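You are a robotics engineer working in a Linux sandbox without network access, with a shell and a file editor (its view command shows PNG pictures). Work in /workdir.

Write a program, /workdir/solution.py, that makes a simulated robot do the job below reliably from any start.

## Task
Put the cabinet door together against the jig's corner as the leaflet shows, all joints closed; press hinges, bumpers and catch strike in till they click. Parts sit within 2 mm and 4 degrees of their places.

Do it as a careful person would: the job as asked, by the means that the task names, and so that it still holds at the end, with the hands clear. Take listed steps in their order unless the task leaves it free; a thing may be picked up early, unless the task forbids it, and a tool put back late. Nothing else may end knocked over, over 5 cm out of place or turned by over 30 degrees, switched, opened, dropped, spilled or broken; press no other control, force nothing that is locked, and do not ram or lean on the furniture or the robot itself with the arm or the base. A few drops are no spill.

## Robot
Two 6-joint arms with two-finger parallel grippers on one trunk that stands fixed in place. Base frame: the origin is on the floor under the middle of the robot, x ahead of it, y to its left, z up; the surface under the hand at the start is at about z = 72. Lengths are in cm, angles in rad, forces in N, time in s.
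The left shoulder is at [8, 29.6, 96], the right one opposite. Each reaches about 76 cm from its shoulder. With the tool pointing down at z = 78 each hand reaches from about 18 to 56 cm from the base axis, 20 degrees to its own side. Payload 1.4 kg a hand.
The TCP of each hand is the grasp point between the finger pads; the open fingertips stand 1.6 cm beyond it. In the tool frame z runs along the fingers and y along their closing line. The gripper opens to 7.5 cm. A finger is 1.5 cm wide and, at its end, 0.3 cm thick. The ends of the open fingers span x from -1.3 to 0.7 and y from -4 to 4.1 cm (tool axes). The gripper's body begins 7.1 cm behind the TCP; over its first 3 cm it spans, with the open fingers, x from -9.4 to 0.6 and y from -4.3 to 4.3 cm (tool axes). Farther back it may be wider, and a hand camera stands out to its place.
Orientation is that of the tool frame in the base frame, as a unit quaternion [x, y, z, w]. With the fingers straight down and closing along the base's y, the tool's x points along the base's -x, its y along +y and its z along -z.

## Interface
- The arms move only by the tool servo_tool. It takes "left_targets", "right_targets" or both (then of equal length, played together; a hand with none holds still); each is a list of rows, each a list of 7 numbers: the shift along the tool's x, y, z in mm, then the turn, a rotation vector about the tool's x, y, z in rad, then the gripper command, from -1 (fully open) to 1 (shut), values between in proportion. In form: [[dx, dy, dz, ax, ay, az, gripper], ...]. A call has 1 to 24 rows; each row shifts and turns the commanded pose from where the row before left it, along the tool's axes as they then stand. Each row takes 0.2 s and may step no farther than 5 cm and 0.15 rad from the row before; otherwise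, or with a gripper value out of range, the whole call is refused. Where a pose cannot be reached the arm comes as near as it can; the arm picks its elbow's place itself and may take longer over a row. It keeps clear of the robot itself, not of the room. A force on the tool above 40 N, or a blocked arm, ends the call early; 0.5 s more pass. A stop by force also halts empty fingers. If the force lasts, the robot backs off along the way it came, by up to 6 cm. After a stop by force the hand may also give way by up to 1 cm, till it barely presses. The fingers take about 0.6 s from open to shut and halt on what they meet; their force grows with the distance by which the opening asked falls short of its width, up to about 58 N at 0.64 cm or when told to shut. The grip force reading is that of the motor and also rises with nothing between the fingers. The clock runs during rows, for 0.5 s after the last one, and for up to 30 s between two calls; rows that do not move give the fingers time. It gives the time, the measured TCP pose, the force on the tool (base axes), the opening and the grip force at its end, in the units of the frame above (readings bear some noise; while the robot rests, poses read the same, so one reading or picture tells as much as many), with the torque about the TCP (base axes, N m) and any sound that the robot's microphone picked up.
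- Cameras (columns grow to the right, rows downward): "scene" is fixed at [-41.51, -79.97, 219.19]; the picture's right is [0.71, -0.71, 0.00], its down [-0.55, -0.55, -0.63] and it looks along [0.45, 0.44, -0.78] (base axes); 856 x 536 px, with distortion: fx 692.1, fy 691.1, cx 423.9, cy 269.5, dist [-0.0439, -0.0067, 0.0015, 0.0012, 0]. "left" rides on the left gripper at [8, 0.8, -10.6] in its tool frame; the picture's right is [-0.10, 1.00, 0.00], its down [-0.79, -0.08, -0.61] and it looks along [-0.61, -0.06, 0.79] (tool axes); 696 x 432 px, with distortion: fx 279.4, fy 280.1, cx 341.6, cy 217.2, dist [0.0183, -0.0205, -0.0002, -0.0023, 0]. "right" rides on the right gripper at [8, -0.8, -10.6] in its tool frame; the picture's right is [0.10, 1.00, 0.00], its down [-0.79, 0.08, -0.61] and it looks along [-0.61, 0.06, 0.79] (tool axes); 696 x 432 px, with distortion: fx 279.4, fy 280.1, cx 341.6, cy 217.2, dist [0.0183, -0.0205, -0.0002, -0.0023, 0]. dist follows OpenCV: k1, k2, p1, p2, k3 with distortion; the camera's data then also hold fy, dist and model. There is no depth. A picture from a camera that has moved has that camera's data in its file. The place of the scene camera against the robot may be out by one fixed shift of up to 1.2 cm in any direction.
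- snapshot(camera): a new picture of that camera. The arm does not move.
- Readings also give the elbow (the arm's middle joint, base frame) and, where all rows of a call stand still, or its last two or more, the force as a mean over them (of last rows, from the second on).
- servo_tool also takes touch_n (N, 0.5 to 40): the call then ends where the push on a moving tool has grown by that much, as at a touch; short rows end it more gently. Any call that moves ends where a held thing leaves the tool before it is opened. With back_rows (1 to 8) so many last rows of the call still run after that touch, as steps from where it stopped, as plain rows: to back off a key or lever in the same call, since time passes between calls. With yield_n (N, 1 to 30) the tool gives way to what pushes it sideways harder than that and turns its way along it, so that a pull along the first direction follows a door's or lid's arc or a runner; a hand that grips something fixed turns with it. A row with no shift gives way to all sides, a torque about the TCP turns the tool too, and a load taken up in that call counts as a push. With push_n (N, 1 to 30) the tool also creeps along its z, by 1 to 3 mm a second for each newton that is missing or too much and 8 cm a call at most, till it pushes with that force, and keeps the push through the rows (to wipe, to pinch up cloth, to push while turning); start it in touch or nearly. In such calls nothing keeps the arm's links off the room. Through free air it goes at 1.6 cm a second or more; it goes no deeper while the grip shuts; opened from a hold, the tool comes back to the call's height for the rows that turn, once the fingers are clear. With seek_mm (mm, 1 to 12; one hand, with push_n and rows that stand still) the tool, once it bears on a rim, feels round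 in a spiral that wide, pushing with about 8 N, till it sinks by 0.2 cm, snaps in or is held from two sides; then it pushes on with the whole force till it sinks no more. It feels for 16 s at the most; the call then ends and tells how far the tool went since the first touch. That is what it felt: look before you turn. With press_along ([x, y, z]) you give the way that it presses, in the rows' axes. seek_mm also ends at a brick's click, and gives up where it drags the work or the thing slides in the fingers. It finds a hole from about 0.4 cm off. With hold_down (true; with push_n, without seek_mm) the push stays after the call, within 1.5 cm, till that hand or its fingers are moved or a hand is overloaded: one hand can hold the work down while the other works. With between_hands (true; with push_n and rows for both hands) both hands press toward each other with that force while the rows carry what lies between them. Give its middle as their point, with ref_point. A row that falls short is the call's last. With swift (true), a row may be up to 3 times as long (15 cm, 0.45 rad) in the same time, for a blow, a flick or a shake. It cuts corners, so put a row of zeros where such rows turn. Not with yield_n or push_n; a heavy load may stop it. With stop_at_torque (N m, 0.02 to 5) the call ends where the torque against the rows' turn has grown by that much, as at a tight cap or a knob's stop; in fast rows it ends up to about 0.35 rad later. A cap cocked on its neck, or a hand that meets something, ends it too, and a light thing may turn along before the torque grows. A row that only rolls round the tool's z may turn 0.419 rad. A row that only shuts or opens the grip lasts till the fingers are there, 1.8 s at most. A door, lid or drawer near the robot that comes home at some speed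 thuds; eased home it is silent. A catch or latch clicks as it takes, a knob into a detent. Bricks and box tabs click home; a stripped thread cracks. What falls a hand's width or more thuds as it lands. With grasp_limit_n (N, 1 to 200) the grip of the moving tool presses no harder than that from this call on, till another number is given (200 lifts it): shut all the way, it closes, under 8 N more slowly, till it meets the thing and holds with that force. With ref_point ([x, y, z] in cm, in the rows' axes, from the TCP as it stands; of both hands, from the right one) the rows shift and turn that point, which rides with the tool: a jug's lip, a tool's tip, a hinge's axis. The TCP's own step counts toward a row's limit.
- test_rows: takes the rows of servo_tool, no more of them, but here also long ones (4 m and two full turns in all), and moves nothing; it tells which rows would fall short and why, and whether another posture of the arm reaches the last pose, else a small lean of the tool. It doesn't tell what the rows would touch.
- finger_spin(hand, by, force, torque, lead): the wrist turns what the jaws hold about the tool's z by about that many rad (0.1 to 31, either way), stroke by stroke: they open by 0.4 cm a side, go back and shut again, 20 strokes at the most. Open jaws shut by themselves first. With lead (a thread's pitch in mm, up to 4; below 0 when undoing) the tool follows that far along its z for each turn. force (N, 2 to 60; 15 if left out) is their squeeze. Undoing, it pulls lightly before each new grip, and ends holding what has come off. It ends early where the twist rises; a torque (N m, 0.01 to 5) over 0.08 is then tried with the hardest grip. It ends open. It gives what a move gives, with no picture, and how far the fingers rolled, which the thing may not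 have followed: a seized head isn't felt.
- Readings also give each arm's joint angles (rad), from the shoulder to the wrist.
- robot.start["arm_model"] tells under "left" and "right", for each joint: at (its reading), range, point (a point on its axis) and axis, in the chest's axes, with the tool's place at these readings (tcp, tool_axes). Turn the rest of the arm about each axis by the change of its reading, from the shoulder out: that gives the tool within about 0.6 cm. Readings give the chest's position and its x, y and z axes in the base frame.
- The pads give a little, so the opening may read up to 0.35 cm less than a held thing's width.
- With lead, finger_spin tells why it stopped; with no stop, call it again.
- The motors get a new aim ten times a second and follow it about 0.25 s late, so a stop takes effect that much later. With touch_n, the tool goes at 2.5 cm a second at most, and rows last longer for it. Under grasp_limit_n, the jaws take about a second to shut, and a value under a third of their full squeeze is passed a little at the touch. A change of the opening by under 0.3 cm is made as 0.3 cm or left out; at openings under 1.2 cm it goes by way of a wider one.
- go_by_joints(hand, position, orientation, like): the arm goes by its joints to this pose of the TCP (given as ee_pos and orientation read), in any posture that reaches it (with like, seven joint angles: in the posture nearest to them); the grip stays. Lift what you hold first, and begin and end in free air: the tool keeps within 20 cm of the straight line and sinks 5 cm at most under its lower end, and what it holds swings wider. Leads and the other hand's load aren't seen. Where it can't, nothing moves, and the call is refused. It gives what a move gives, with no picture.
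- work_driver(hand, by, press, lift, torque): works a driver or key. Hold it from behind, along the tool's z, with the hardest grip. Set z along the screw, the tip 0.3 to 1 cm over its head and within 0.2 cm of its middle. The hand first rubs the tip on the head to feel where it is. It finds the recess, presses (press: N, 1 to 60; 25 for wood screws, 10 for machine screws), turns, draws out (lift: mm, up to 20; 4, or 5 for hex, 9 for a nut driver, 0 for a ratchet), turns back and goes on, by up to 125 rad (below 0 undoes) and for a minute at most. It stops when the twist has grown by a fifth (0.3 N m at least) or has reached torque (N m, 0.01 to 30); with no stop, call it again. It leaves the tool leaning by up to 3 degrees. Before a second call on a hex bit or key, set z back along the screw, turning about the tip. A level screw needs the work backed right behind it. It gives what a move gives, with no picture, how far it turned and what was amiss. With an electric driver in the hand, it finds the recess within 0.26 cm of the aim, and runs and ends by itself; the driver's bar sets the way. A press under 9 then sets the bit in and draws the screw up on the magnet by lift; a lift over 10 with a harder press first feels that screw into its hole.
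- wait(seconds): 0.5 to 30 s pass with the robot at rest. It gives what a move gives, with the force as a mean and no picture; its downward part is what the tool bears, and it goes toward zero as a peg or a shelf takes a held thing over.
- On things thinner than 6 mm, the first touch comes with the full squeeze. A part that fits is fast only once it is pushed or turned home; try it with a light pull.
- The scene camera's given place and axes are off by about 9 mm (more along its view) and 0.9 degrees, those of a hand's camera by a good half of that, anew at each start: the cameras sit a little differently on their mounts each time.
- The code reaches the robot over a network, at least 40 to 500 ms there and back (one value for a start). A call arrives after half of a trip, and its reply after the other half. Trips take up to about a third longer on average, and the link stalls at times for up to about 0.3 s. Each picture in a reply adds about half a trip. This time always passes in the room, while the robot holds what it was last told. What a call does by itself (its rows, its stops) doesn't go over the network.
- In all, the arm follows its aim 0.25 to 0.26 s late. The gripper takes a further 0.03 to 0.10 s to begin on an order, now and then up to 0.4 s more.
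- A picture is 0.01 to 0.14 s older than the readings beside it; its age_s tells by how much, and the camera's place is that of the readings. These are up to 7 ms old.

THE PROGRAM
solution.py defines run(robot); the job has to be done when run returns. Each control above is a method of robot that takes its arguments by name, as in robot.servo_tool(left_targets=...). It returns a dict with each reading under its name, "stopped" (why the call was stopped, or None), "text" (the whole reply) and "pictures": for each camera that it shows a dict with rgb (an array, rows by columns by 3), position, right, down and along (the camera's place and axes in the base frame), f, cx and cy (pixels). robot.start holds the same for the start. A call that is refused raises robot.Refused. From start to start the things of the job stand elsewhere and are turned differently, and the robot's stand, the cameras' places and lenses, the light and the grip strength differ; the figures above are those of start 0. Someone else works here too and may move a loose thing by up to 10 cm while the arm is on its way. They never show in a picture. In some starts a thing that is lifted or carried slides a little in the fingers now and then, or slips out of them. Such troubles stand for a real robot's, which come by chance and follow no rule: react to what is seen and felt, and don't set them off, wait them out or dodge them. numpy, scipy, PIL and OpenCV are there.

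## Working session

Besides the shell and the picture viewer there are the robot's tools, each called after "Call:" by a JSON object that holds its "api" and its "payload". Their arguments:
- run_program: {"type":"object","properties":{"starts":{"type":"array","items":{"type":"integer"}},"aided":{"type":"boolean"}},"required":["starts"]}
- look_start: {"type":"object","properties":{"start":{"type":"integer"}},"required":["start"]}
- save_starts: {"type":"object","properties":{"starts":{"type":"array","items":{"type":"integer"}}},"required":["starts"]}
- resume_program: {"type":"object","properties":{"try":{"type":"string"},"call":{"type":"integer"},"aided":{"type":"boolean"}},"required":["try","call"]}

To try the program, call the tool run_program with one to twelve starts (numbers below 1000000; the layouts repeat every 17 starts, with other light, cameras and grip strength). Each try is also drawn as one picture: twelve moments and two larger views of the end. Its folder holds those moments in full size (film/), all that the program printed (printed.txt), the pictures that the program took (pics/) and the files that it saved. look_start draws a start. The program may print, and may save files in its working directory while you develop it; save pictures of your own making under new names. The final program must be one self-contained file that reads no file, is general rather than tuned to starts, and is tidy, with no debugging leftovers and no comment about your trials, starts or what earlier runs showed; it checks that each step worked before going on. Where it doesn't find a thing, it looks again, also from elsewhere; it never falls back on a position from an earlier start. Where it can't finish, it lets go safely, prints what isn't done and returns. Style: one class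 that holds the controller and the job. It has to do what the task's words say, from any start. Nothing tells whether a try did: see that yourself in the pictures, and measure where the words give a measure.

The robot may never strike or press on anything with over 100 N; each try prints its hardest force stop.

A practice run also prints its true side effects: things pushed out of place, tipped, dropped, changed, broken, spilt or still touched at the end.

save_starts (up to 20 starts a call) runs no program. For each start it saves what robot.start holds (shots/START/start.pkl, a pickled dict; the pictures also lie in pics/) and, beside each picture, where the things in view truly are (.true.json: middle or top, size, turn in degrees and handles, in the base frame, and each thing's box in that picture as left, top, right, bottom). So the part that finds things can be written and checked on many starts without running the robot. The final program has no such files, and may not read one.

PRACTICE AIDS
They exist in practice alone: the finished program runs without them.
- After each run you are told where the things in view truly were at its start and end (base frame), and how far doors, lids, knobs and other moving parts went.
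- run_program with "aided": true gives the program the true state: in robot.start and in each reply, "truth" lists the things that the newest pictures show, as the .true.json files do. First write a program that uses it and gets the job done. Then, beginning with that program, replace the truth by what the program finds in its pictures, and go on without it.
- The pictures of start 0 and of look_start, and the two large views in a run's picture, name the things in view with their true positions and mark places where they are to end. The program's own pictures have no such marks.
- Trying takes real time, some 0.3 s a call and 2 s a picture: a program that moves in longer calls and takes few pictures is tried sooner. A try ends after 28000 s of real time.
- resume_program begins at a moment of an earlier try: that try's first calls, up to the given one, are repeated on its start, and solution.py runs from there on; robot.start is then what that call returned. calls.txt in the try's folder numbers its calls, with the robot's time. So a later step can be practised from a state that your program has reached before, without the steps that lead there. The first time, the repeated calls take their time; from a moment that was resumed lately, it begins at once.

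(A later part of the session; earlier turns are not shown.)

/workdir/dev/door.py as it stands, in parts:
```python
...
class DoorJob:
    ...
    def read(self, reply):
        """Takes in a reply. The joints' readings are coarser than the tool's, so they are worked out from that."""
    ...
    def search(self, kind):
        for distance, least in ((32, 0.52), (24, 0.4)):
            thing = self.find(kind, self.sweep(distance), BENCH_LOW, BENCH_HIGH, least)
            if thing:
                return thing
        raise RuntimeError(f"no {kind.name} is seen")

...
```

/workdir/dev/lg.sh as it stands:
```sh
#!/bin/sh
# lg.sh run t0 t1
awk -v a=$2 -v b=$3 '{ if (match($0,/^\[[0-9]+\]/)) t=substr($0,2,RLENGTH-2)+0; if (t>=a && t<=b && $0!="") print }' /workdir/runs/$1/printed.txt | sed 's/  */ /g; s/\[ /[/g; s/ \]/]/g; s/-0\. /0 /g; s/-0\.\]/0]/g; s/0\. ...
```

View /workdir/v/a.png

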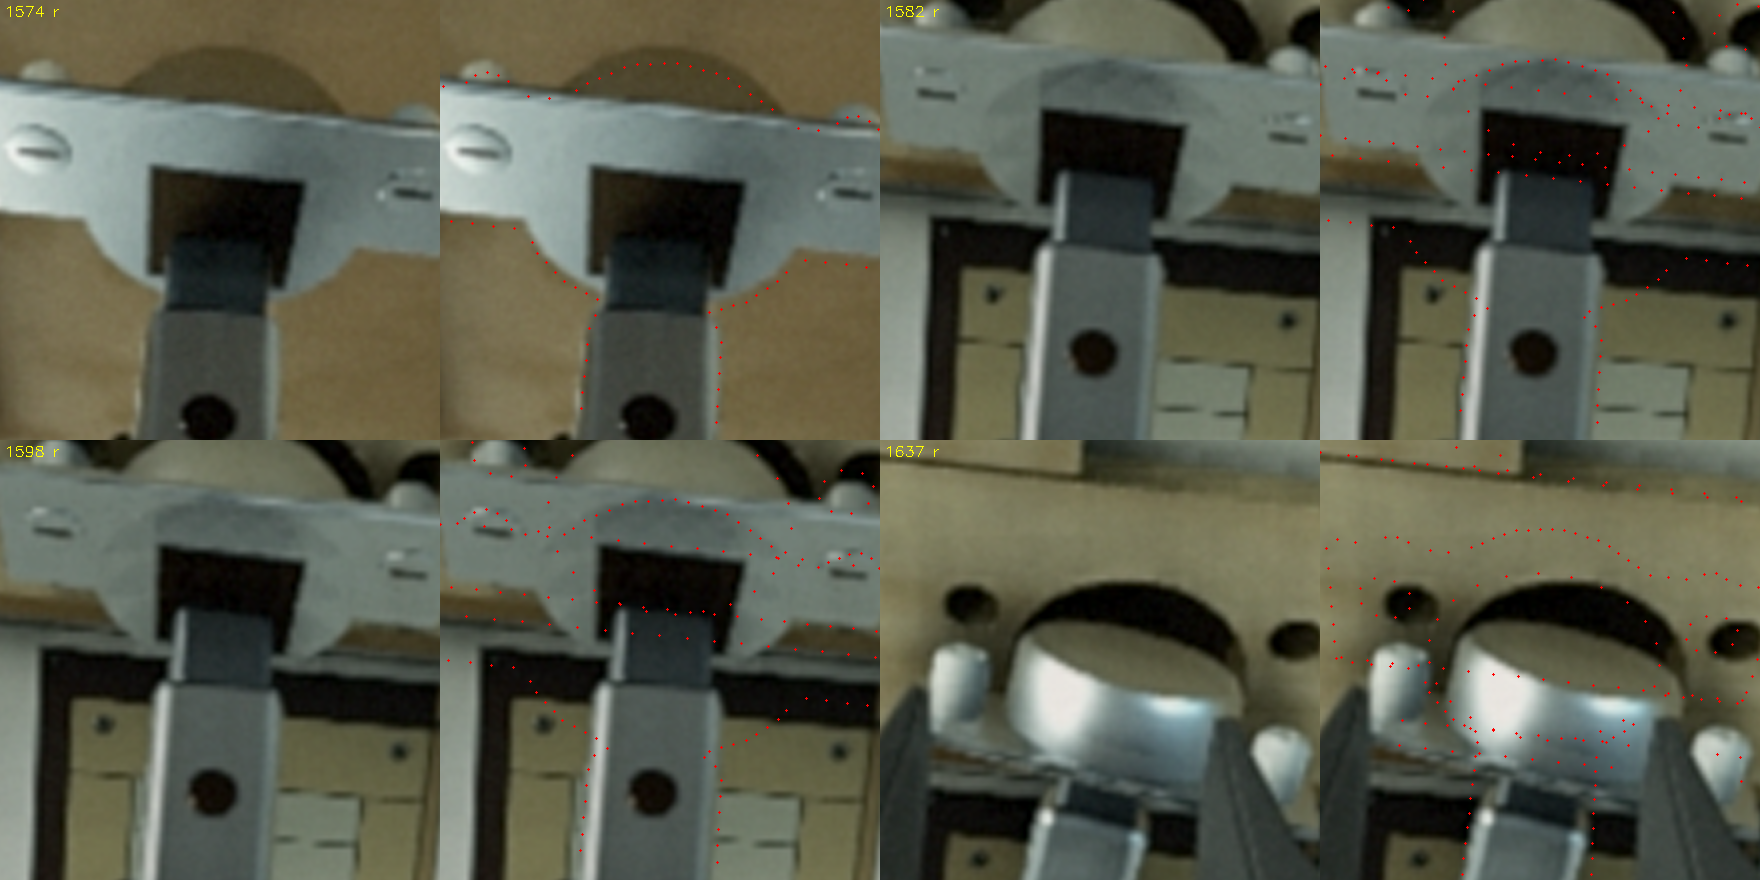

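```bash
cd /workdir/dev; cat > ih3.py <<'E'
import glob,re,numpy as np
for run in sorted(glob.glob('/workdir/runs/04[5678]_*')):
    L=[l for l in open(run+'/printed.txt').read().split('\n') if 'restless' not in l]
    kind=None;g=None
    for i,l in enumerate(L):
        m=re.search(r'plan ([a-z ]+) [lr] ',l)
        if m: kind=m[1]
        if ' in hand' in l: g=l.split('in hand')[1]
        if 'sticks out' in l and kind=='hinge':
            j=i+1;last=None;n=0
            while j<len(L) and not re.search(r'press |fingertips|FAILED|CHECKPOINT|plan ',L[j]):
                if re.search('swept|wiggled',L[j]): last=L[j]
                n+=' touched' in L[j]
                j+=1
            k=j
            while k<len(L) and not re.search(r'FAILED|CHECKPOINT',L[k]): k+=1
            snap=any('snap' in x for x in L[i:k]); fp=sum('fingertips' in x for x in L[i:k])
            print(run[-3:],l.split()[0],re.sub(' +',' ',g)[:26].ljust(26),'out %.2f'%float(l.split()[-1]),'n',n,re.sub(' +',' ',last.split(']',1)[1]),'snap' if snap else 'NO',fp,L[k][:50] if 'FAILED' in L[k] else '')
E
python3 ih3.py; sed -n '/^def arm_grasps/,/^def under/p;/^def grasps_of/,/^def outline/p' src/40_plan.py
```

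```text
141 [1189]  1.72 [ 0.55 -0. 4.64]     out 4.29 n 1  wiggled 3.5 [-0.02 0.07 -0.98] 0.98 snap 0 
141 [1379]  1.72 [0.5 0.01 4.84]      out 4.51 n 1  swept [ 0.11 0.01 -0.75] 0.75 snap 0 
142 [1469]  1.72 [ 0.54 -0.03 5.8 ]   out 5.63 n 1  swept [ 0.07 0.11 -0.78] 0.78 snap 1 
142 [1722]  1.72 [ 0.33 -0.03 3.56]   out 3.13 n 1  swept [ 0.05 0.05 -0.84] 0.84 snap 0 
143 [1257]  1.72 [ 0.5 -0.04 4.84]    out 4.62 n 1  swept [ 0.06 0.05 -0.81] 0.81 snap 0 
143 [1482]  1.72 [ 0.4 -0.01 4.81]    out 4.55 n 1  swept [ 0.08 -0.01 -0.79] 0.79 snap 1 
144 [1202]  1.73 [ 0.31 -0.03 5.77]   out 5.43 n 1  swept [ 0.08 0.16 -0.85] 0.85 snap 0 
144 [1328]  1.73 [ 0.22 -0. 4.65]     out 4.22 n 1  wiggled 3.5 [-0.14 -0.16 -0.92] 0.92 snap 0 
145 [1294]  1.72 [ 0.25 -0.01 4.59]   out 4.26 n 1  wiggled 3.5 [ 0.03 0.06 -0.89] 0.89 snap 1 
145 [1497]  1.72 [0.37 0. 4.77]       out 4.37 n 1  swept [ 0.14 0.06 -0.8 ] 0.80 snap 0 
146 [1254]  1.72 [ 0.43 -0. 4.71]     out 4.50 n 1  swept [ 0.03 0.05 -0.75] 0.75 snap 1 
146 [1498]  1.72 [ 0.4 -0.01 4.9 ]    out 4.61 n 1  wiggled 7 [-0.04 -0.15 -1.09] 1.09 snap 1 
148 [1352]  1.72 [ 0.34 -0.02 4.9 ]   out 4.56 n 1  swept [ 0.07 0.19 -0.7 ] 0.70 snap 0 
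148 [1550]  1.72 [ 0.11 -0.01 4.66]   out 4.31 n 1  swept [ 0.18 0.13 -0.9 ] 0.90 snap 0 
149 [1160]  1.73 [ 0.52 -0.04 4.72]   out 4.53 n 1  swept [-0.03 0.08 -0.82] 0.82 snap 1 
149 [1414]  1.73 [ 0.4 -0.04 4.62]    out 4.37 n 1  swept [-0.03 0.02 -0.88] 0.88 snap 0 
150 [1144]  1.73 [ 0.3 -0.03 4.77]    out 4.41 n 1  swept [ 0.06 0.05 -0.83] 0.83 snap 0 
150 [1259]  1.73 [ 0.19 -0.02 4.72]   out 4.22 n 1  wiggled 3.5 [-0.07 -0.06 -0.91] 0.91 snap 0 
151 [1129]  1.71 [0.42 0.01 4.76]     out 4.44 n 1  wiggled 3.5 [ 0.04 -0.02 -0.89] 0.89 snap 0 
151 [1275]  1.71 [0.46 0.01 4.78]     out 4.48 n 1  wiggled 3.5 [ 0.05 -0.02 -0.93] 0.93 snap 0 
152 [1258]  1.72 [ 0.4 -0.03 4.46]    out 4.07 n 1  wiggled 3.5 [-0.02 -0.02 -0.94] 0.94 snap 0 
152 [1441]  1.72 [ 0.31 -0. 4.82]     out 4.41 n 1  wiggled 3.5 [ 0.01 -0. -0.86] 0.86 snap 0 
153 [1336]  1.73 [ 0.42 -0.01 4.84]   out 4.52 n 1  swept [ 0.06 0.17 -0.86] 0.86 snap 0 
153 [1531]  1.7 [ 0.38 -0. 4.55]      out 4.11 n 1  wiggled 3.5 [-0.08 -0.08 -0.95] 0.95 snap 0 
154 [1337]  1.72 [0.45 0.01 5.44]     out 5.41 n 1  swept [ 0.11 -0.28 -0.96] 0.96 snap 1 
154 [1598]  1.72 [0.16 0. 4.74]       out 5.94 n 1  wiggled 5 [ 1.31 0.11 -0.87] 0.87 NO 1 [1657] FAILED RuntimeError("the hinge isn't in its
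155 [1271]  1.71 [0.3 0. 4.7]         out 4.66 n 1  wiggled 3.5 [ 0.02 0.01 -0.92] 0.92 snap 0 
155 [1393]  1.71 [ 0.31 -0.01 4.91]   out 4.55 n 1  swept [ 0.12 -0.05 -0.86] 0.86 snap 1 
156 [1183]  1.72 [0.11 0. 5.6 ]       out 5.34 n 1  swept [ 0.05 -0.02 -0.77] 0.77 snap 1 
156 [1508]  1.72 [-0.09 0. 3.89]      out 3.59 n 1  swept [ 0.15 -0.04 -0.9 ] 0.90 snap 1 
157 [1249]  1.73 [ 0.09 -0.02 4.42]   out 4.16 n 1  swept [-0.09 -0.08 -0.97] 0.97 snap 1 
157 [1468]  1.72 [ 0.39 -0.01 4.87]   out 4.59 n 1  swept [ 0.01 0.05 -0.8 ] 0.80 snap 0 
158 [1665]  1.72 [ 0.6 -0.01 4.66]    out 4.42 n 1  swept [ 0.07 0.07 -0.78] 0.78 snap 1 
158 [1881]  1.72 [0.42 0.01 4.89]     out 4.65 n 1  swept [ 0.14 0.07 -0.86] 0.86 snap 0 
159 [1365]  1.73 [ 0.6 -0.05 5.87]    out 5.69 n 1  swept [ 0.07 0.04 -0.68] 0.68 snap 1 
159 [1609]  1.7 [ 0.45 -0.02 3.87]    out 3.55 n 1  swept [ 0.1 0.03 -0.91] 0.91 snap 0 
def arm_grasps(pitches):
    """The same for the sides of a hinge's arm."""
    flip, pitch, height, depth = grid([0, 180], pitches, [3.2, 4.4, 5.4], [0.6, 1.1]).T
    tools = pose(0.6 * X + np.outer(height, Z)) @ aimed(0, 0, 0, flip, pitch) @ pose(np.outer(depth - 1.6, Z) + 0.2 * X)
    return tools, np.abs(height - 4.2) / 2 + 1 / depth, 1.7


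def under_pads(tools, points):
def grasps_of(kind, spacing):
    """All grasps for a kind of thing, at pitches so many degrees apart, with their costs and widths."""
    pitches = np.arange(-180, 180, spacing)
    if kind.rims is not None:
        families = [board_grasps(kind, pitches[np.abs(pitches - 5) < 52])]
    elif kind is HINGE:
        families = [arm_grasps(pitches[np.abs(pitches) < 166]), cup_grasps(pitches[np.abs(pitches) < 53])]
    else:
        families = [head_grasps(kind, pitches)]
    if kind is BUMPER:
        families.append((end_on(0.1, [0], [0.2], [-0.25, 0, 0.25]), np.tile([6, 4, 6], 2), 2))
    return [np.concatenate(part) for part in zip(*((tools, costs, np.full(len(tools), width)) for tools, costs, width in families))]


def outline(kind):
```

```bash
cd /workdir/dev; grep -n "CHECKPOINT h5" ../runs/048_start155/printed.txt; t=$(grep "CHECKPOINT h5" ../runs/048_start155/printed.txt | awk '{print int($NF)}'); sh lg.sh 048_start155 $t 9000 150 | grep -v restless | head -70
```

```text
550:CHECKPOINT h5 call 1271 t 2241.8
[2251] anchor 0.81 [0.02 -0.19 -0.27 -0.09 0.2 -0.18]
[2251] anchor 0.96 [0.16 0.11 -0.01 0.04 0.33 -0.25]
[2251] fit catch stile 0.95 0.95 [0 0.1 0 0 0 0.] [-21.03 -14.81 0.95]
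[2251] SEATED catch stile [-0.78 -0.81 0 0 0 -0.54]
[2260] anchor 0.81 [0.03 -0.15 -0.21 -0.11 0.18 -0.18]
[2260] anchor 0.96 [0.13 0.09 0.01 0.05 0.4 -0.19]
[2260] fit catch stile 0.97 0.97 [0 0 0 0 0 0.] [-21.03 -14.81 0.95]
[2260] SEATED catch stile [-0.78 -0.81 0 0 0 -0.53]
[2280] anchor 0.83 [-0.11 0 -0.09 -0.18 -0.2 0.16]
[2280] anchor 0.83 [-0.17 -0.02 0.05 -0.98 0.06 0.26]
[2280] fit hinge stile 0.82 0.82 [0.02 -0.27 0 0 0 0.01] [-2.73 -14.29 0.95]
[2280] push hinge stile [0 1. 0.] right cost 5.3 tool [0.31 0.19 -0.93] [-0.93 0.25 -0.26] aside 0 travel 0.29
[2306] pushed [0.1 0.24 0.22 0 0 0.]
[2311] anchor 0.68 [0.07 0.08 0.1 -0.06 -0.02 -0.07]
[2311] fit hinge stile 0.9 0.9 [-0.22 -0.26 0 0 0 0.01] [-2.96 -14.26 0.95]
[2311] push catch stile [0 1. 0.] right cost 2.6 tool [-0.07 0.25 -0.97] [-0.97 -0.26 0] aside 0 travel 0.81
[2326] pushed [-0.06 -0.02 0.13 0 0 0]
[2332] anchor 0.81 [0 -0.04 -0.16 -0.1 0.35 -0.14]
[2332] fit catch stile 0.75 0.75 [0.16 0.49 0 0 0 0.01] [-20.87 -13.54 0.95]
[2332] push catch stile [1. 0 0.] right cost 5.0 tool [0.26 0.48 -0.84] [0 -0.87 -0.5] aside 0 travel 0.62
[2349] pushed [0.01 -0.1 -0.04 0 0.01 0.]
[2354] anchor 0.82 [0.06 -0.01 -0.3 -0.05 0.31 -0.05]
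[2354] fit catch stile 0.49 0.49 [0.02 0.31 0 0 0 0.01] [-20.23 -13.23 0.95]
[2368] anchor 0.66 [0.07 0.11 0.16 -0.14 0.01 -0.14]
[2368] anchor 0.79 [0.12 0.08 0 -0.02 0.15 -0.22]
[2368] fit catch stile 0.97 0.97 [-0.11 -0.53 0 0 0 0.01] [-20.36 -14.08 0.95]
[2378] anchor 0.50 [0.06 0 0.15 -0.12 -0.01 -0.1]
[2378] anchor 0.68 [-0.24 -0.16 -0.21 0.04 0.26 -0.02]
[2378] fit rail 0.65 0.65 [0 -0.46 0 0 0 0.01] [-11.5 -26.06 0.95]
[2378] push rail [0 1. 0.] right cost 2.9 tool [0.13 0.22 -0.97] [-0.87 0.5 0] aside 0 travel 0.46
[2391] anchor 0.81 [0 0.05 -0.01 0 -0.03 -0.24]
[2393] short 0.31 [-0.06 -0.15 -0.01]
[2394] short 0.20 [0.01 -0.24 -0.09]
[2395] short -0.01 [0.21 -0.18 -0.17]
[2400] anchor 0.77 [-0.04 0.07 -0.09 -0.17 0.01 -0.11]
[2400] fit rail 0.87 0.87 [-0.03 -0.03 0 0 0 0.01] [-11.53 -25.63 0.95]
[2400] SEATED hinge stile [-0.21 -0.26 0 0 0 0.87]
[2400] SEATED hinge stile [-0.21 -0.26 0 0 0 0.87]
[2400] SEATED rail [-0.03 -0.03 0 0 0 0.85]
[2400] SEATED rail [-0.03 -0.03 0 0 0 0.85]
[2400] SEATED catch stile [-0.11 -0.08 0 0 0 0.62]
[2400] SEATED catch stile [-0.11 -0.08 0 0 0 0.62]
The door is together, and its hardware has clicked in.
CHECKPOINT end call 1359 t 2401.8
 cpu 176 rss 424
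END cpu 176 wall 5281 home hcrppphhbcrb
```

```bash
cd /workdir/dev; for r in ../runs/04[578]_*; do if grep -q "CHECKPOINT h5" $r/printed.txt; then echo "$(basename $r) $(sed -n '/CHECKPOINT h5/,$p' $r/printed.txt | grep -E "SEATED|FAILED" | uniq | sed 's/^\[[0-9]*\] SEATED //; s/  */ /g; s/\[ /[/; s/ stile//; s/-0\. /0 /g; s/0\. /0 /g; s/ 0 0 0 / /' | tr '\n' ' ' | cut -c1-220)"; fi; done; for b in 040 041 042 043 044 045 046 047 048; do echo $b $(cat ../runs/${b}_*/printed.txt 2>/dev/null | grep "^END" | awk '{print $5}' | tr '\n' ' '); done
```

```text
045_start125 catch [-0.02 0.03 -0.05] hinge [-0.09 -0.01 0.39] rail [0.36 -0.02 0.18] rail [0.07 -0.06 0.03] catch [-0.05 0.09 -0.5 ] 
045_start126 catch [-0.06 -0.03 0.57] hinge [0.04 0 -0.39] rail [0.05 0.43 -0.31] rail [0.02 0.27 -0.25] catch [0.06 0.14 0.27] 
045_start129 catch [0.04 0.03 0.16] hinge [-0.09 0 0.39] rail [0.1 -0.01 0.14] catch [0.02 -0.08 0.02] 
045_start132 catch [0.02 0.04 -0.34] hinge [-0.03 0 0.11] rail [-0.03 0.02 -0.04] catch [0.07 0.07 -0.72] 
045_start134 catch [-0.11 0.04 -0.03] hinge [-0.08 -0.01 0.35] rail [0.09 0 0.25] catch [-0.05 -0.08 -0.51] 
045_start77 catch [-0.12 -0.04 -0.3 ] hinge [0.09 -0.04 -0.47] rail [-0.04 -0.05 -0.08] catch [-0.02 -0.02 -0.41] 
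047_start141 catch [0 0.02 -0.04] hinge [-0.08 -0.02 0.25] rail [-0.03 -0.04 0.15] catch [0.03 -0.04 -0.12] 
047_start142 catch [0.03 0.03 -0.13] 
047_start144 catch [-0.21 0.04 -0.07] hinge [-0.03 -0.05 -0.28] rail [-0.03 0.05 -0.17] catch [0.03 -0.05 -0.2 ] 
047_start145 catch [-0.28 0.2 -0.27] 
047_start146 catch [-0.07 -0.1 -0.25] hinge [-0.06 0 0.06] rail [0.06 0.07 0.12] catch [0 -0.04 -0.3 ] 
047_start148 catch [-0.22 -0.09 0.68] hinge [-0.07 0 0.3 ] rail [-0.04 0.12 -0.06] catch [0.02 -0.1 -0.17] 
047_start149 catch [-0.07 -0.01 -0.46] hinge [0.1 0.02 -0.84] rail [0 0.11 -0.03] catch [-0.11 0.07 -0.37] 
048_start150 catch [0.01 -0.03 -0.28] hinge [-0.06 0 0.28] rail [-0.09 -0.1 0.53] catch [-0.06 0.03 -0.48] 
048_start151 catch [-0.11 -0.03 -0.35] hinge [-0.03 -0.01 0.14] rail [0.07 0.07 0.22] catch [0.02 -0.13 -0.05] 
048_start152 catch [0.01 0.02 -0.06] hinge [-0.02 -0.02 0.01] rail [-0.03 0.06 -0.19] catch [0 0.13 -0.86] 
048_start153 catch [-0.07 0.03 -0.05] hinge [-0.19 -0.03 0.58] rail [-0.11 0.05 0.25] catch [-0.06 -0.08 -0.22] 
048_start155 catch [-0.78 -0.81 -0.54] catch [-0.78 -0.81 -0.53] hinge [-0.21 -0.26 0.87] rail [-0.03 -0.03 0.85] catch [-0.11 -0.08 0.62] 
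048_start156 catch [-0.02 0.02 0.14] hinge [-0.04 0.46 0.22] hinge [-0.07 0.46 0.32] catch [0.03 -0.06 0.06] hinge [0.24 -0.01 0.03] rail [0.2 -0.04 -0.07] catch [0.02 0.04 -0.06] 
048_start157 catch [0.02 0.02 0.25] hinge [-0.13 -0.01 0.32] rail [0.18 -0.01 0.33] catch [0.21 -0.04 -0.06] 
048_start158 catch [0.19 -0.01 -0.35] hinge [0.13 0.01 -0.6 ] rail [-0.03 0.1 -0.28] catch [0.13 0.03 -0.45] 
048_start159 catch [-0.01 0.03 -0.01] hinge [-0.01 -0.01 0.16] rail [-0.04 0.04 0.12] catch [-0.08 -0.48 -0.27] catch [0.03 -0.01 -0.01] 
040 6043 1012 3287 5225 5536 4712 3773 1995 8505
041 1422 5041 6534 6941 3612 6558 6059 5334 7507
042 7508 4783 5117 5218 3909 5205 4881 2274 4696
043
044
045 8524 4779 4162 4152 3854 3899 6373 4762 8515
046
047 4162 4678 6004 6009 4073 6004 4610 3428 4760 4993
048 3942 4464 4424 4770 5960 5281 4990 4450 5668 4739
```

```bash
cd /workdir/dev; grep -n "FAILED" ../runs/048_*/printed.txt | cut -c1-150; sh lg.sh 048_start151 1640 1900 150 | grep -E "fit |at \[|plan |in hand|sticks|anchor" | head -50
```

```text
../runs/048_start151/printed.txt:455:[1736] FAILED RuntimeError("the bumper doesn't go into its hole")
../runs/048_start154/printed.txt:341:[1657] FAILED RuntimeError("the hinge isn't in its hole")
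../runs/048_start154/printed.txt:366:[1935] FAILED RuntimeError('no hinge is seen')
../runs/048_start154/printed.txt:409:[2417] FAILED RuntimeError('no hinge is seen')
../runs/048_start154/printed.txt:429:[2622] FAILED RuntimeError('no hinge is seen')
../runs/048_start154/printed.txt:450:[2841] FAILED RuntimeError('no hinge is seen')
../runs/048_start154/printed.txt:471:[3061] FAILED RuntimeError('no hinge is seen')
../runs/048_start155/printed.txt:226:[877] FAILED RuntimeError('the rail has slipped out')
../runs/048_start155/printed.txt:244:[921] FAILED RuntimeError('the rail has slipped out')
../runs/048_start155/printed.txt:501:[1995] FAILED RuntimeError('the bumper has slipped out')
../runs/048_start155/printed.txt:514:[2086] FAILED RuntimeError("the fingers don't get round the bumper")
../runs/048_start158/printed.txt:128:[663] FAILED RuntimeError('the fingers missed the plank')
../runs/048_start158/printed.txt:140:[697] FAILED RuntimeError('the fingers missed the plank')
../runs/048_start158/printed.txt:153:[738] FAILED RuntimeError('the fingers missed the plank')
../runs/048_start158/printed.txt:200:[894] FAILED RuntimeError("the plank doesn't lie flat")
../runs/048_start158/printed.txt:309:[1255] FAILED RuntimeError('the rail has slipped out')
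[1643] fit catch stile 0.58 0.58 [-0.13 0.13 0.02 0 0 0] [-20.4 -13.72 0.97]
[1643] at [-0.07 -0.46 0.19] way [0.26 0.97 0.] turn [0.35 -0.13 -0.02]
[1653] fit catch stile 0.55 0.55 [-0.1 -0.55 0.1 -0.01 0.01 0] [-20.37 -14.4 1.05]
[1653] at [1.49 -0.04 0.02] way [0.26 0.97 0.] turn [1.48 -0.65 -0.02]
[1666] fit catch stile 0.58 0.58 [-0.18 0.09 -0.07 0 0 0] [-20.45 -13.76 0.88]
[1666] at [0.19 -0.25 0.31] way [0.26 0.97 0.] turn [0.41 -0.66 0.12]
[1680] fit catch stile 0.61 0.61 [-0.12 -0.56 0.11 -0.01 0.01 0] [-20.38 -14.41 1.06]
[1680] at [1.69 -0.07 0.01] way [0.26 0.97 0.] turn [2.05 -1.52 -0.04]
[1694] fit catch stile 0.54 0.54 [-0.13 -0.47 0.11 -0.01 0.01 -0.01] [-20.4 -14.32 1.06]
[1694] at [0.7 0.21 0.06] way [0.26 0.97 0.] turn [0.96 -0.79 0.2]
[1706] fit catch stile 0.55 0.55 [-0.19 -0.1 -0.08 0 0 -0.01] [-20.46 -13.95 0.87]
[1706] at [0.53 -0.16 0.38] way [0.26 0.97 0.] turn [0.4 -0.44 0.05]
[1717] fit catch stile 0.73 0.73 [-0.08 -0.24 0.08 -0.01 0 0] [-20.35 -14.09 1.03]
[1717] at [0.72 -0.06 0.01] way [0.26 0.97 0.] turn [2.38 -0.58 0.05]
[1727] fit catch stile 0.47 0.47 [-0.07 -0.45 0.12 -0.01 0.01 -0.01] [-20.34 -14.3 1.07]
[1727] at [0.57 0.39 0.04] way [0.26 0.97 0.] turn [1.02 -0.72 -0.06]
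[1749] fit bumper 0.6 0.37 [0.01 0.01 0 0 0 0] [-16.37 -45.97 3.35]
[1749] in hand 1.27 [1.66 0.03 1.11]
[1765] plan bumper r 21.4 = 4.2+2.1+15.1+0.0 GOAL [-21.3 -25.3 2.3] 1.0 z [-0.29 0.54 -0.79] [-0.2 0.77 -0.61] cam 0.6 -0.8 w 1.4 1.9 
[1773] fit bumper 0.72 0.49 [-0.03 0.02 0 0 0 0.06] [-16.49 -46.08 0.23]
[1787] fit bumper 0.83 0.62 [0.09 0.03 -0.02 0 0 -0.02] [-16.4 -46.05 0.33]
[1803] fit bumper 0.61 0.44 [0.04 -0.03 0 0.01 0 0] [-16.48 -46.03 4.33]
[1803] in hand 1.27 [1.26 0.02 1.15]
[1813] anchor 0.92 [-0.11 -0.02 0.04 -0.53 0.65 -0.35]
[1813] fit catch stile 0.75 0.75 [-0.01 0.37 0 0 0 0.] [-20.28 -13.48 0.95]
[1815] fit bumper 0.69 0.44 [0.01 0 -0.01 -0.01 0 0] [-21.31 -25.33 5.41]
[1815] in hand 1.27 [1.27 0.01 1.16]
[1820] fit catch stile 0.66 0.66 [-0.02 -0.45 0.12 -0.01 0.01 0] [-20.3 -14.3 1.07]
[1820] fit bumper 0.68 0.43 [-0.08 0.29 0 0 0 0.] [-21.09 -23.23 3.05]
[1820] sticks out 0.65590676937668
[1820] at [2.55 0.42 0.] way [0.26 0.97 0.] turn [1.71 -0.92 0.25]
[1831] fit catch stile 0.54 0.54 [-0.15 -0.12 -0.03 0 0 -0.01] [-20.42 -13.97 0.92]
[1831] at [0.38 -0.45 0.32] way [0.26 0.97 0.] turn [0.02 -0.21 0.23]
[1841] fit catch stile 0.63 0.63 [-0.1 -0.46 0.08 -0.01 0.01 -0.01] [-20.37 -14.31 1.03]
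[1841] at [1.09 -0.01 0.04] way [0.26 0.97 0.] turn [2.13 -0.78 0.09]
[1854] fit catch stile 0.59 0.59 [-0.15 -0.63 0.12 -0.01 0.01 -0.01] [-20.43 -14.48 1.07]
[1854] at [0.94 -0.01 0.04] way [0.26 0.97 0.] turn [0.65 -0.61 -0.06]
[1867] fit catch stile 0.58 0.58 [-0.15 0.03 0 0 0 -0.01] [-20.43 -13.82 0.95]
[1867] at [0.03 -0.37 0.25] way [0.26 0.97 0.] turn [0.42 -0.42 0.08]
[1889] fit bumper 0.76 0.49 [0 0.33 -0.05 0 0 0.] [-21.41 -25.02 1.85]
```

```bash
cd /workdir/dev; sed -n '/^def board_grasps/,/^def arm/p;/^def levelled/,$p' src/40_plan.py; sed -n '/^def gaps/,/^def to_ease/p' src/40_plan.py; sh lg.sh 048_start158 600 830 150 | grep -v "restless\|anchor" | cut -c1-150
```

```text
def board_grasps(kind, pitches):
    """Tool poses in a board's frame with the fingers on its long sides, what each costs, and the width between them."""
    depths, spans = ([0.7, 0.48], [0, 1.5, 3, 8.4]) if kind is PLANK else ([0.62, 1.4], np.array([0, 0.15, 0.3]) * kind.half.max())
    flip, pitch, depth, shift = grid([0, 180], pitches, depths, np.unique([spans, np.negative(spans)])).T
    tools = aimed(0, 0, 0, flip, pitch)
    tools[:, 0, 3] = shift - apply(tools, [[-0.15, 0, 1.3]])[:, 0, 0]
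    tools[:, 2, 3] = kind.half[2] - depth - lowest(tools)
    costs = np.abs(shift) / 3 + (pitch / 30) ** 2 / depth + 1 / depth + (depth < 0.6) * (4 + shift ** 2)
    return turned(Z, 0 if kind is RAIL else 90) @ tools, costs, 2 * kind.half[:2].min()


def arm_grasps(pitches):
def levelled(thing):
    """The pose that a thing is taken by, and how much lower the fingers then go.

    A plank that leans is taken more nearly level than it lies, with the lower finger just on the bench.
    """
    if thing.kind is not PLANK or abs(thing.pose[2, 0]) < 0.1:
        return thing.pose, 0
    tilt = np.arcsin(thing.pose[2, 0])
    frame = thing.pose @ pose(turn=(tilt - np.clip(tilt, -0.15, 0.15)) * Y)
    rise = max(apply(thing.pose, PLANK.points)[:, 2].min(), BENCH) + 0.35 - apply(frame, PLANK.points)[:, 2].min()
    return pose(rise * Z) @ frame, 0.2
def gaps(relief, points):
    """How far points are from what the map shows. Height counts double, as it is the better known."""
    return np.minimum(RADII, 2 * (points[..., 2:].astype(np.float32) - under(relief, points))).max(-1)


def gripper_points(opening):
    """Points on the gripper, its camera and its wrist, and how many times more room than the fingertips each wants."""
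    levels = [1.6, 1.25, 0.9, 0.3, -0.4, -1, -1.6, -2.4, -3.5, -4.7, -6]
    sections = np.column_stack([np.interp(levels, FINGER[::-1, 0], column[::-1]) for column in FINGER.T])
    points = np.concatenate([
        *finger_points(opening, sections, np.linspace(0, 1, 4)),
        grid(np.linspace(-10.7, 0.6, 5), np.linspace(-4.3, 4.3, 5), [-7.1]), grid([-10.7, -5, 0.6], [-4.6, 0, 4.6], [-10.1]),
        grid([6.5, 10.2], [-2.6, 0, 2.6], [-13.5, -8.9]), grid([3.5, 11.6], [-2.6, 0, 2.6], [-11]),
        lathe([(4.5, -14), (4.5, -19)], WRIST[0], sides=8)])
    return points, np.interp(points[:, 2], [-7, 0], [4, 1])


def room(arm, relief, tools, opening, load=None, least_slack=0.04, in_flight=False):
    """The room round the gripper at these poses, by its tightest point; below zero if the arm cannot get there.

    A hand in flight strays from its path, so its fingers and its load then want as much room as the rest of it.
    """
    points, wants = gripper_points(opening)
    if in_flight:
        points, wants = points if load is None else np.concatenate([points, load]), 4
    flat, points = tools.reshape(-1, 4, 4).astype(np.float32), points.astype(np.float32)
    result, reached = np.full(len(flat), -1.0), np.flatnonzero(flat[:, 2, 2] < 0.5)
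    reached = reached[(gaps(relief, apply(flat[reached], points[::23])) > -2).all(1)]
    joints = joints_for(arm, flat[reached])
    reached, joints = reached[slack(joints) > least_slack], joints[slack(joints) > least_slack]
    for first in range(0, len(reached), 500):
        batch = slice(first, first + 500)
        frames, spots = forward(arm.hand, joints[batch]), apply(flat[reached[batch]], points) - np.float32(0.5 * in_flight * Z)
        body = off_body(apply(frames[:, -1], points)).min(1)
        forearm = gaps(relief, (base_of(arm) @ frames[:, 3])[:, None, :3, 3] + 4 * np.r_[np.eye(3), -np.eye(3)]).min(1)
        result[reached[batch]] = np.min([(gaps(relief, spots) / wants).min(1), body / 2, forearm / 4], 0)
    return np.maximum(result, -1).reshape(tools.shape[:-2])


def strain(arm, tools):
    """A cost for postures near the joints' limits, across the trunk, stretched or folded."""
    joints = joints_for(arm, tools)
    elbow = np.interp(joints[..., 2], [0.7, 0.9, 2.6, 2.9], [1, 0, 0, 4])
    return 0.1 / np.maximum(slack(joints), 0.01) + 5 * np.maximum(joints[..., 0] - 0.8, 0) + elbow


def awkwardness(arm, relief, tools, opening, hover=2.5):
    """The cost of working at these poses, coming straight down to them; infinite where that cannot be done."""
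    clear = room(arm, relief, tools, opening)
    costs, fine = np.full(clear.shape, np.inf), clear > 0.1
    reached = slack(joints_for(arm, pose(hover * Z) @ tools[fine])) > 0.03
    costs[fine] = np.where(reached, 0.5 / clear[fine] + strain(arm, tools[fine]), np.inf)
    return costs


def to_ease(arm, points):
[605] fit rail 0.87 0.87 [0.1 0.23 0 0 0 0.] [-13.17 -2.43 0.95]
[605] push rail [1. 0 0.] left cost 3.4 tool [0.19 0.31 -0.93] [-0.25 0.93 0.26] aside 0 travel 1.67
[622] pushed [-0.2 -0.08 0.04 0 0.01 -0.01]
[628] fit rail 0.92 0.92 [0.29 -0.05 0 0 0 0] [-11.43 -2.48 0.95]
[628] SEATED rail [0.07 0.02 0 0 0 0.09]
[628] SEATED rail [0.07 0.02 0 0 0 0.09]
CHECKPOINT b2 call 326 t 630.7
 cpu 62 rss 304
[631] plan plank r 5.3 = 1.6+1.8+2.0+0.0 GOAL [-9. -16.6 0.9] 1.0 z [0.25 -0.02 -0.97] [0 0.26 -0.97] cam -0.3 -0.3 w 4.4 1.9 
[631] plan plank l 7.0 = 1.6+4.3+1.1+0.0 GOAL [-9. -16.6 0.9] 1.0 z [0.09 -0.03 -1.] [0 -0.13 -0.99] cam -0.1 -0.1 w 4.4 1.9 
[631] plan plank r 5.6 = 1.8+1.8+2.0+0.0 GOAL [-9. -16.6 0.9] 1.0 z [0.23 0.15 -0.96] [0 0.26 -0.97] cam -0.2 -0.3 w 4.4 1.9 
[631] plan plank r 5.6 = 1.8+1.8+2.0+0.0 GOAL [-9. -16.6 0.9] 1.0 z [0.23 0.15 -0.96] [0 0.26 -0.97] cam -0.2 -0.3 w 4.4 1.9 
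[645] fit plank 0.89 0.89 [-0.07 -0.12 0 0 0 0] [-13.56 -53.09 0.45]
[649] fit plank 0.62 0.62 [0.09 -0.06 0 0 0 0.01] [-13.47 -53.15 0.45]
[661] closed 0.0 [0.44 0.41 0.47 0.02 -0.02 0]
[663] FAILED RuntimeError('the fingers missed the plank')
[677] consensus 0.05>0.08
[677] slid 0.08>0.12 [-0.05 0.31 -0.33 0.1 0 0]
[677] fit plank 0.08 0.05 [0.31 0.38 0 0 0 0.07] [-13.16 -52.77 0.45]
[677] find plank 0.88 [-13.16 -56.17 -0.57] [0 0.03 1.]
[677] find plank 0.33 [-22.14 -55.66 -0.61] [0.01 0.01 1.]
[677] find plank 0.29 [-8.54 -56.44 -0.65] [0 0.02 1.]
[677] find plank 0.28 [-18.09 -55.88 -0.64] [0.01 0.02 1.]
[677] plan plank r 10.7 = 2.2+6.6+2.0+0.0 GOAL [-9. -16.6 0.9] 1.0 z [0.25 -0.04 -0.97] [0 0.26 -0.97] cam -0.3 -0.3 w 4.4 1.1 
[684] fit plank 0.91 0.91 [-0.37 0.03 0 0 0 0.] [-13.52 -56.14 -0.21]
[688] fit plank 0.62 0.62 [-0.13 -0.05 0 0 0 0.01] [-13.65 -56.19 -0.21]
[695] closed 0.0 [-0.06 0.04 -0.02 0 0 0]
[697] FAILED RuntimeError('the fingers missed the plank')
[712] consensus 0.09>0.09
[712] slid 0.09>0.13 [0.19 0.16 -0.45 0.02 -0.02 0.02]
[712] fit plank 0.09 0.09 [0.27 0.12 0 0 0 0.] [-13.38 -56.07 -0.21]
[712] find plank 0.98 [-13.14 -57.48 -0.54] [0.01 -0.02 1.]
[712] find plank 0.53 [-25.09 -57.06 0.] [0.06 -0.07 1.]
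[712] find plank 0.32 [-8.86 -57.56 -0.37] [0 -0.1 1.]
[712] find plank 0.3 [-18.06 -57.29 0.05] [-0.01 -0.17 0.98]
[712] plan plank r 12.8 = 4.0+7.3+1.6+0.0 GOAL [-9. -16.6 0.9] 1.0 z [0.37 0.01 -0.93] [0 0.38 -0.92] cam -0.4 -0.4 w 4.4 1.9 
[719] fit plank 0.81 0.81 [-0.45 0.01 0 0 0 0.01] [-13.59 -57.47 -0.15]
[723] slid 0.57>0.59 [0.02 0 -0.01 0 0 0]
[723] fit plank 0.57 0.57 [-0.16 -0.12 0 0 0 0.01] [-13.75 -57.59 -0.15]
[737] closed 0.0 [-0.04 -0.03 -0.09 0 0 0.]
[738] FAILED RuntimeError('the fingers missed the plank')
[754] consensus 0.09>0.09
[754] slid 0.09>0.11 [0.2 -0.05 -0.42 -0.06 -0.02 0]
[754] fit plank 0.09 0.09 [0.41 -0.01 0 0 0 -0.01] [-13.34 -57.6 -0.15]
[754] find plank 0.98 [-13.07 -55.54 -0.63] [-0.01 0.02 1.]
[754] find plank 0.25 [-18.33 -55.42 -0.59] [0.02 0.02 1.]
[754] find plank 0.24 [-8.91 -55.63 -0.67] [0 0.01 1.]
[754] find plank 0.2 [-24.94 -56.49 0.23] [0.04 0.18 0.98]
[754] plan plank r 13.1 = 4.3+7.3+1.6+0.0 GOAL [-9. -16.6 0.9] 1.0 z [0.39 -0.03 -0.92] [0 0.38 -0.92] cam -0.4 -0.4 w 4.4 1.9 
[761] fit plank 0.91 0.91 [-0.56 0 0 0 0 0.] [-13.63 -55.54 -0.19]
[765] slid 0.52>0.52 [0 0 0 0 0 0.]
[765] fit plank 0.52 0.52 [-0.31 -0.1 0 0 0 0.01] [-13.94 -55.64 -0.19]
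[765] plan plank r 13.3 = 4.7+6.6+2.0+0.0 GOAL [-9. -16.6 0.9] 1.0 z [0.27 -0.02 -0.96] [0 0.26 -0.97] cam -0.3 -0.3 w 4.4 1.9 
[771] fit plank 0.94 0.94 [0.4 0.09 0 0 0 -0.01] [-13.53 -55.55 -0.19]
[776] slid 0.37>0.47 [0 0.02 0.01 0 0 0]
[776] fit plank 0.37 0.37 [-0.2 0 0 0 0 0] [-13.74 -55.56 -0.19]
[787] fit plank 0.62 0.62 [0.19 -0.04 0 0 0 0] [-13.34 -55.59 -0.19]
[787] find plank 0.96 [-13.09 -55.56 -0.57] [-0.01 0.02 1.]
[787] find plank 0.3 [-21.89 -55.73 0.59] [0.16 0.09 0.98]
[787] find plank 0.26 [-17.85 -55.44 -0.61] [0 0.03 1.]
[787] find plank 0.25 [-8.61 -55.68 -0.53] [-0.01 0.02 1.]
[787] plan plank r 12.9 = 4.0+7.3+1.6+0.0 GOAL [-9. -16.6 0.9] 1.0 z [0.39 -0.03 -0.92] [0 0.38 -0.92] cam -0.4 -0.4 w 4.4 1.9 
[794] fit plank 0.77 0.77 [-0.7 0.02 0 0 0 0.] [-13.79 -55.54 -0.13]
[798] slid 0.45>0.56 [0.01 0.14 -0.02 0 0 -0.02]
[798] fit plank 0.45 0.45 [-0.33 -0.04 0 0 0 0.01] [-14.12 -55.58 -0.13]
[810] fit plank 0.61 0.61 [0.45 0.03 0 0 0 0] [-13.34 -55.51 -0.13]
[810] find plank 0.98 [-13.1 -55.54 -0.71] [-0.01 -0.02 1.]
[810] find plank 0.41 [-23.75 -55.52 0.51] [0.2 0.01 0.98]
[810] find plank 0.28 [-18.14 -55.38 -0.36] [0 -0.16 0.99]
[810] find plank 0.25 [-8.49 -55.62 -0.26] [-0.03 -0.16 0.99]
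[815] fit plank 0.93 0.93 [-0.02 0 0 0 0 0.] [-13.12 -55.53 -0.71]
[819] fit plank 0.94 0.94 [0.04 -0.05 0 0 0 0] [-13.08 -55.58 -0.71]
[826] closed 4.31 [-0.17 0.02 -0.05 0 0 0]
[830] fit plank 0.92 0.92 [0.08 -0.01 0.03 0 0.01 0.] [-13.07 -55.49 3.46]
[830] in hand 4.31 [-0.01 -0.85 1.44]
```

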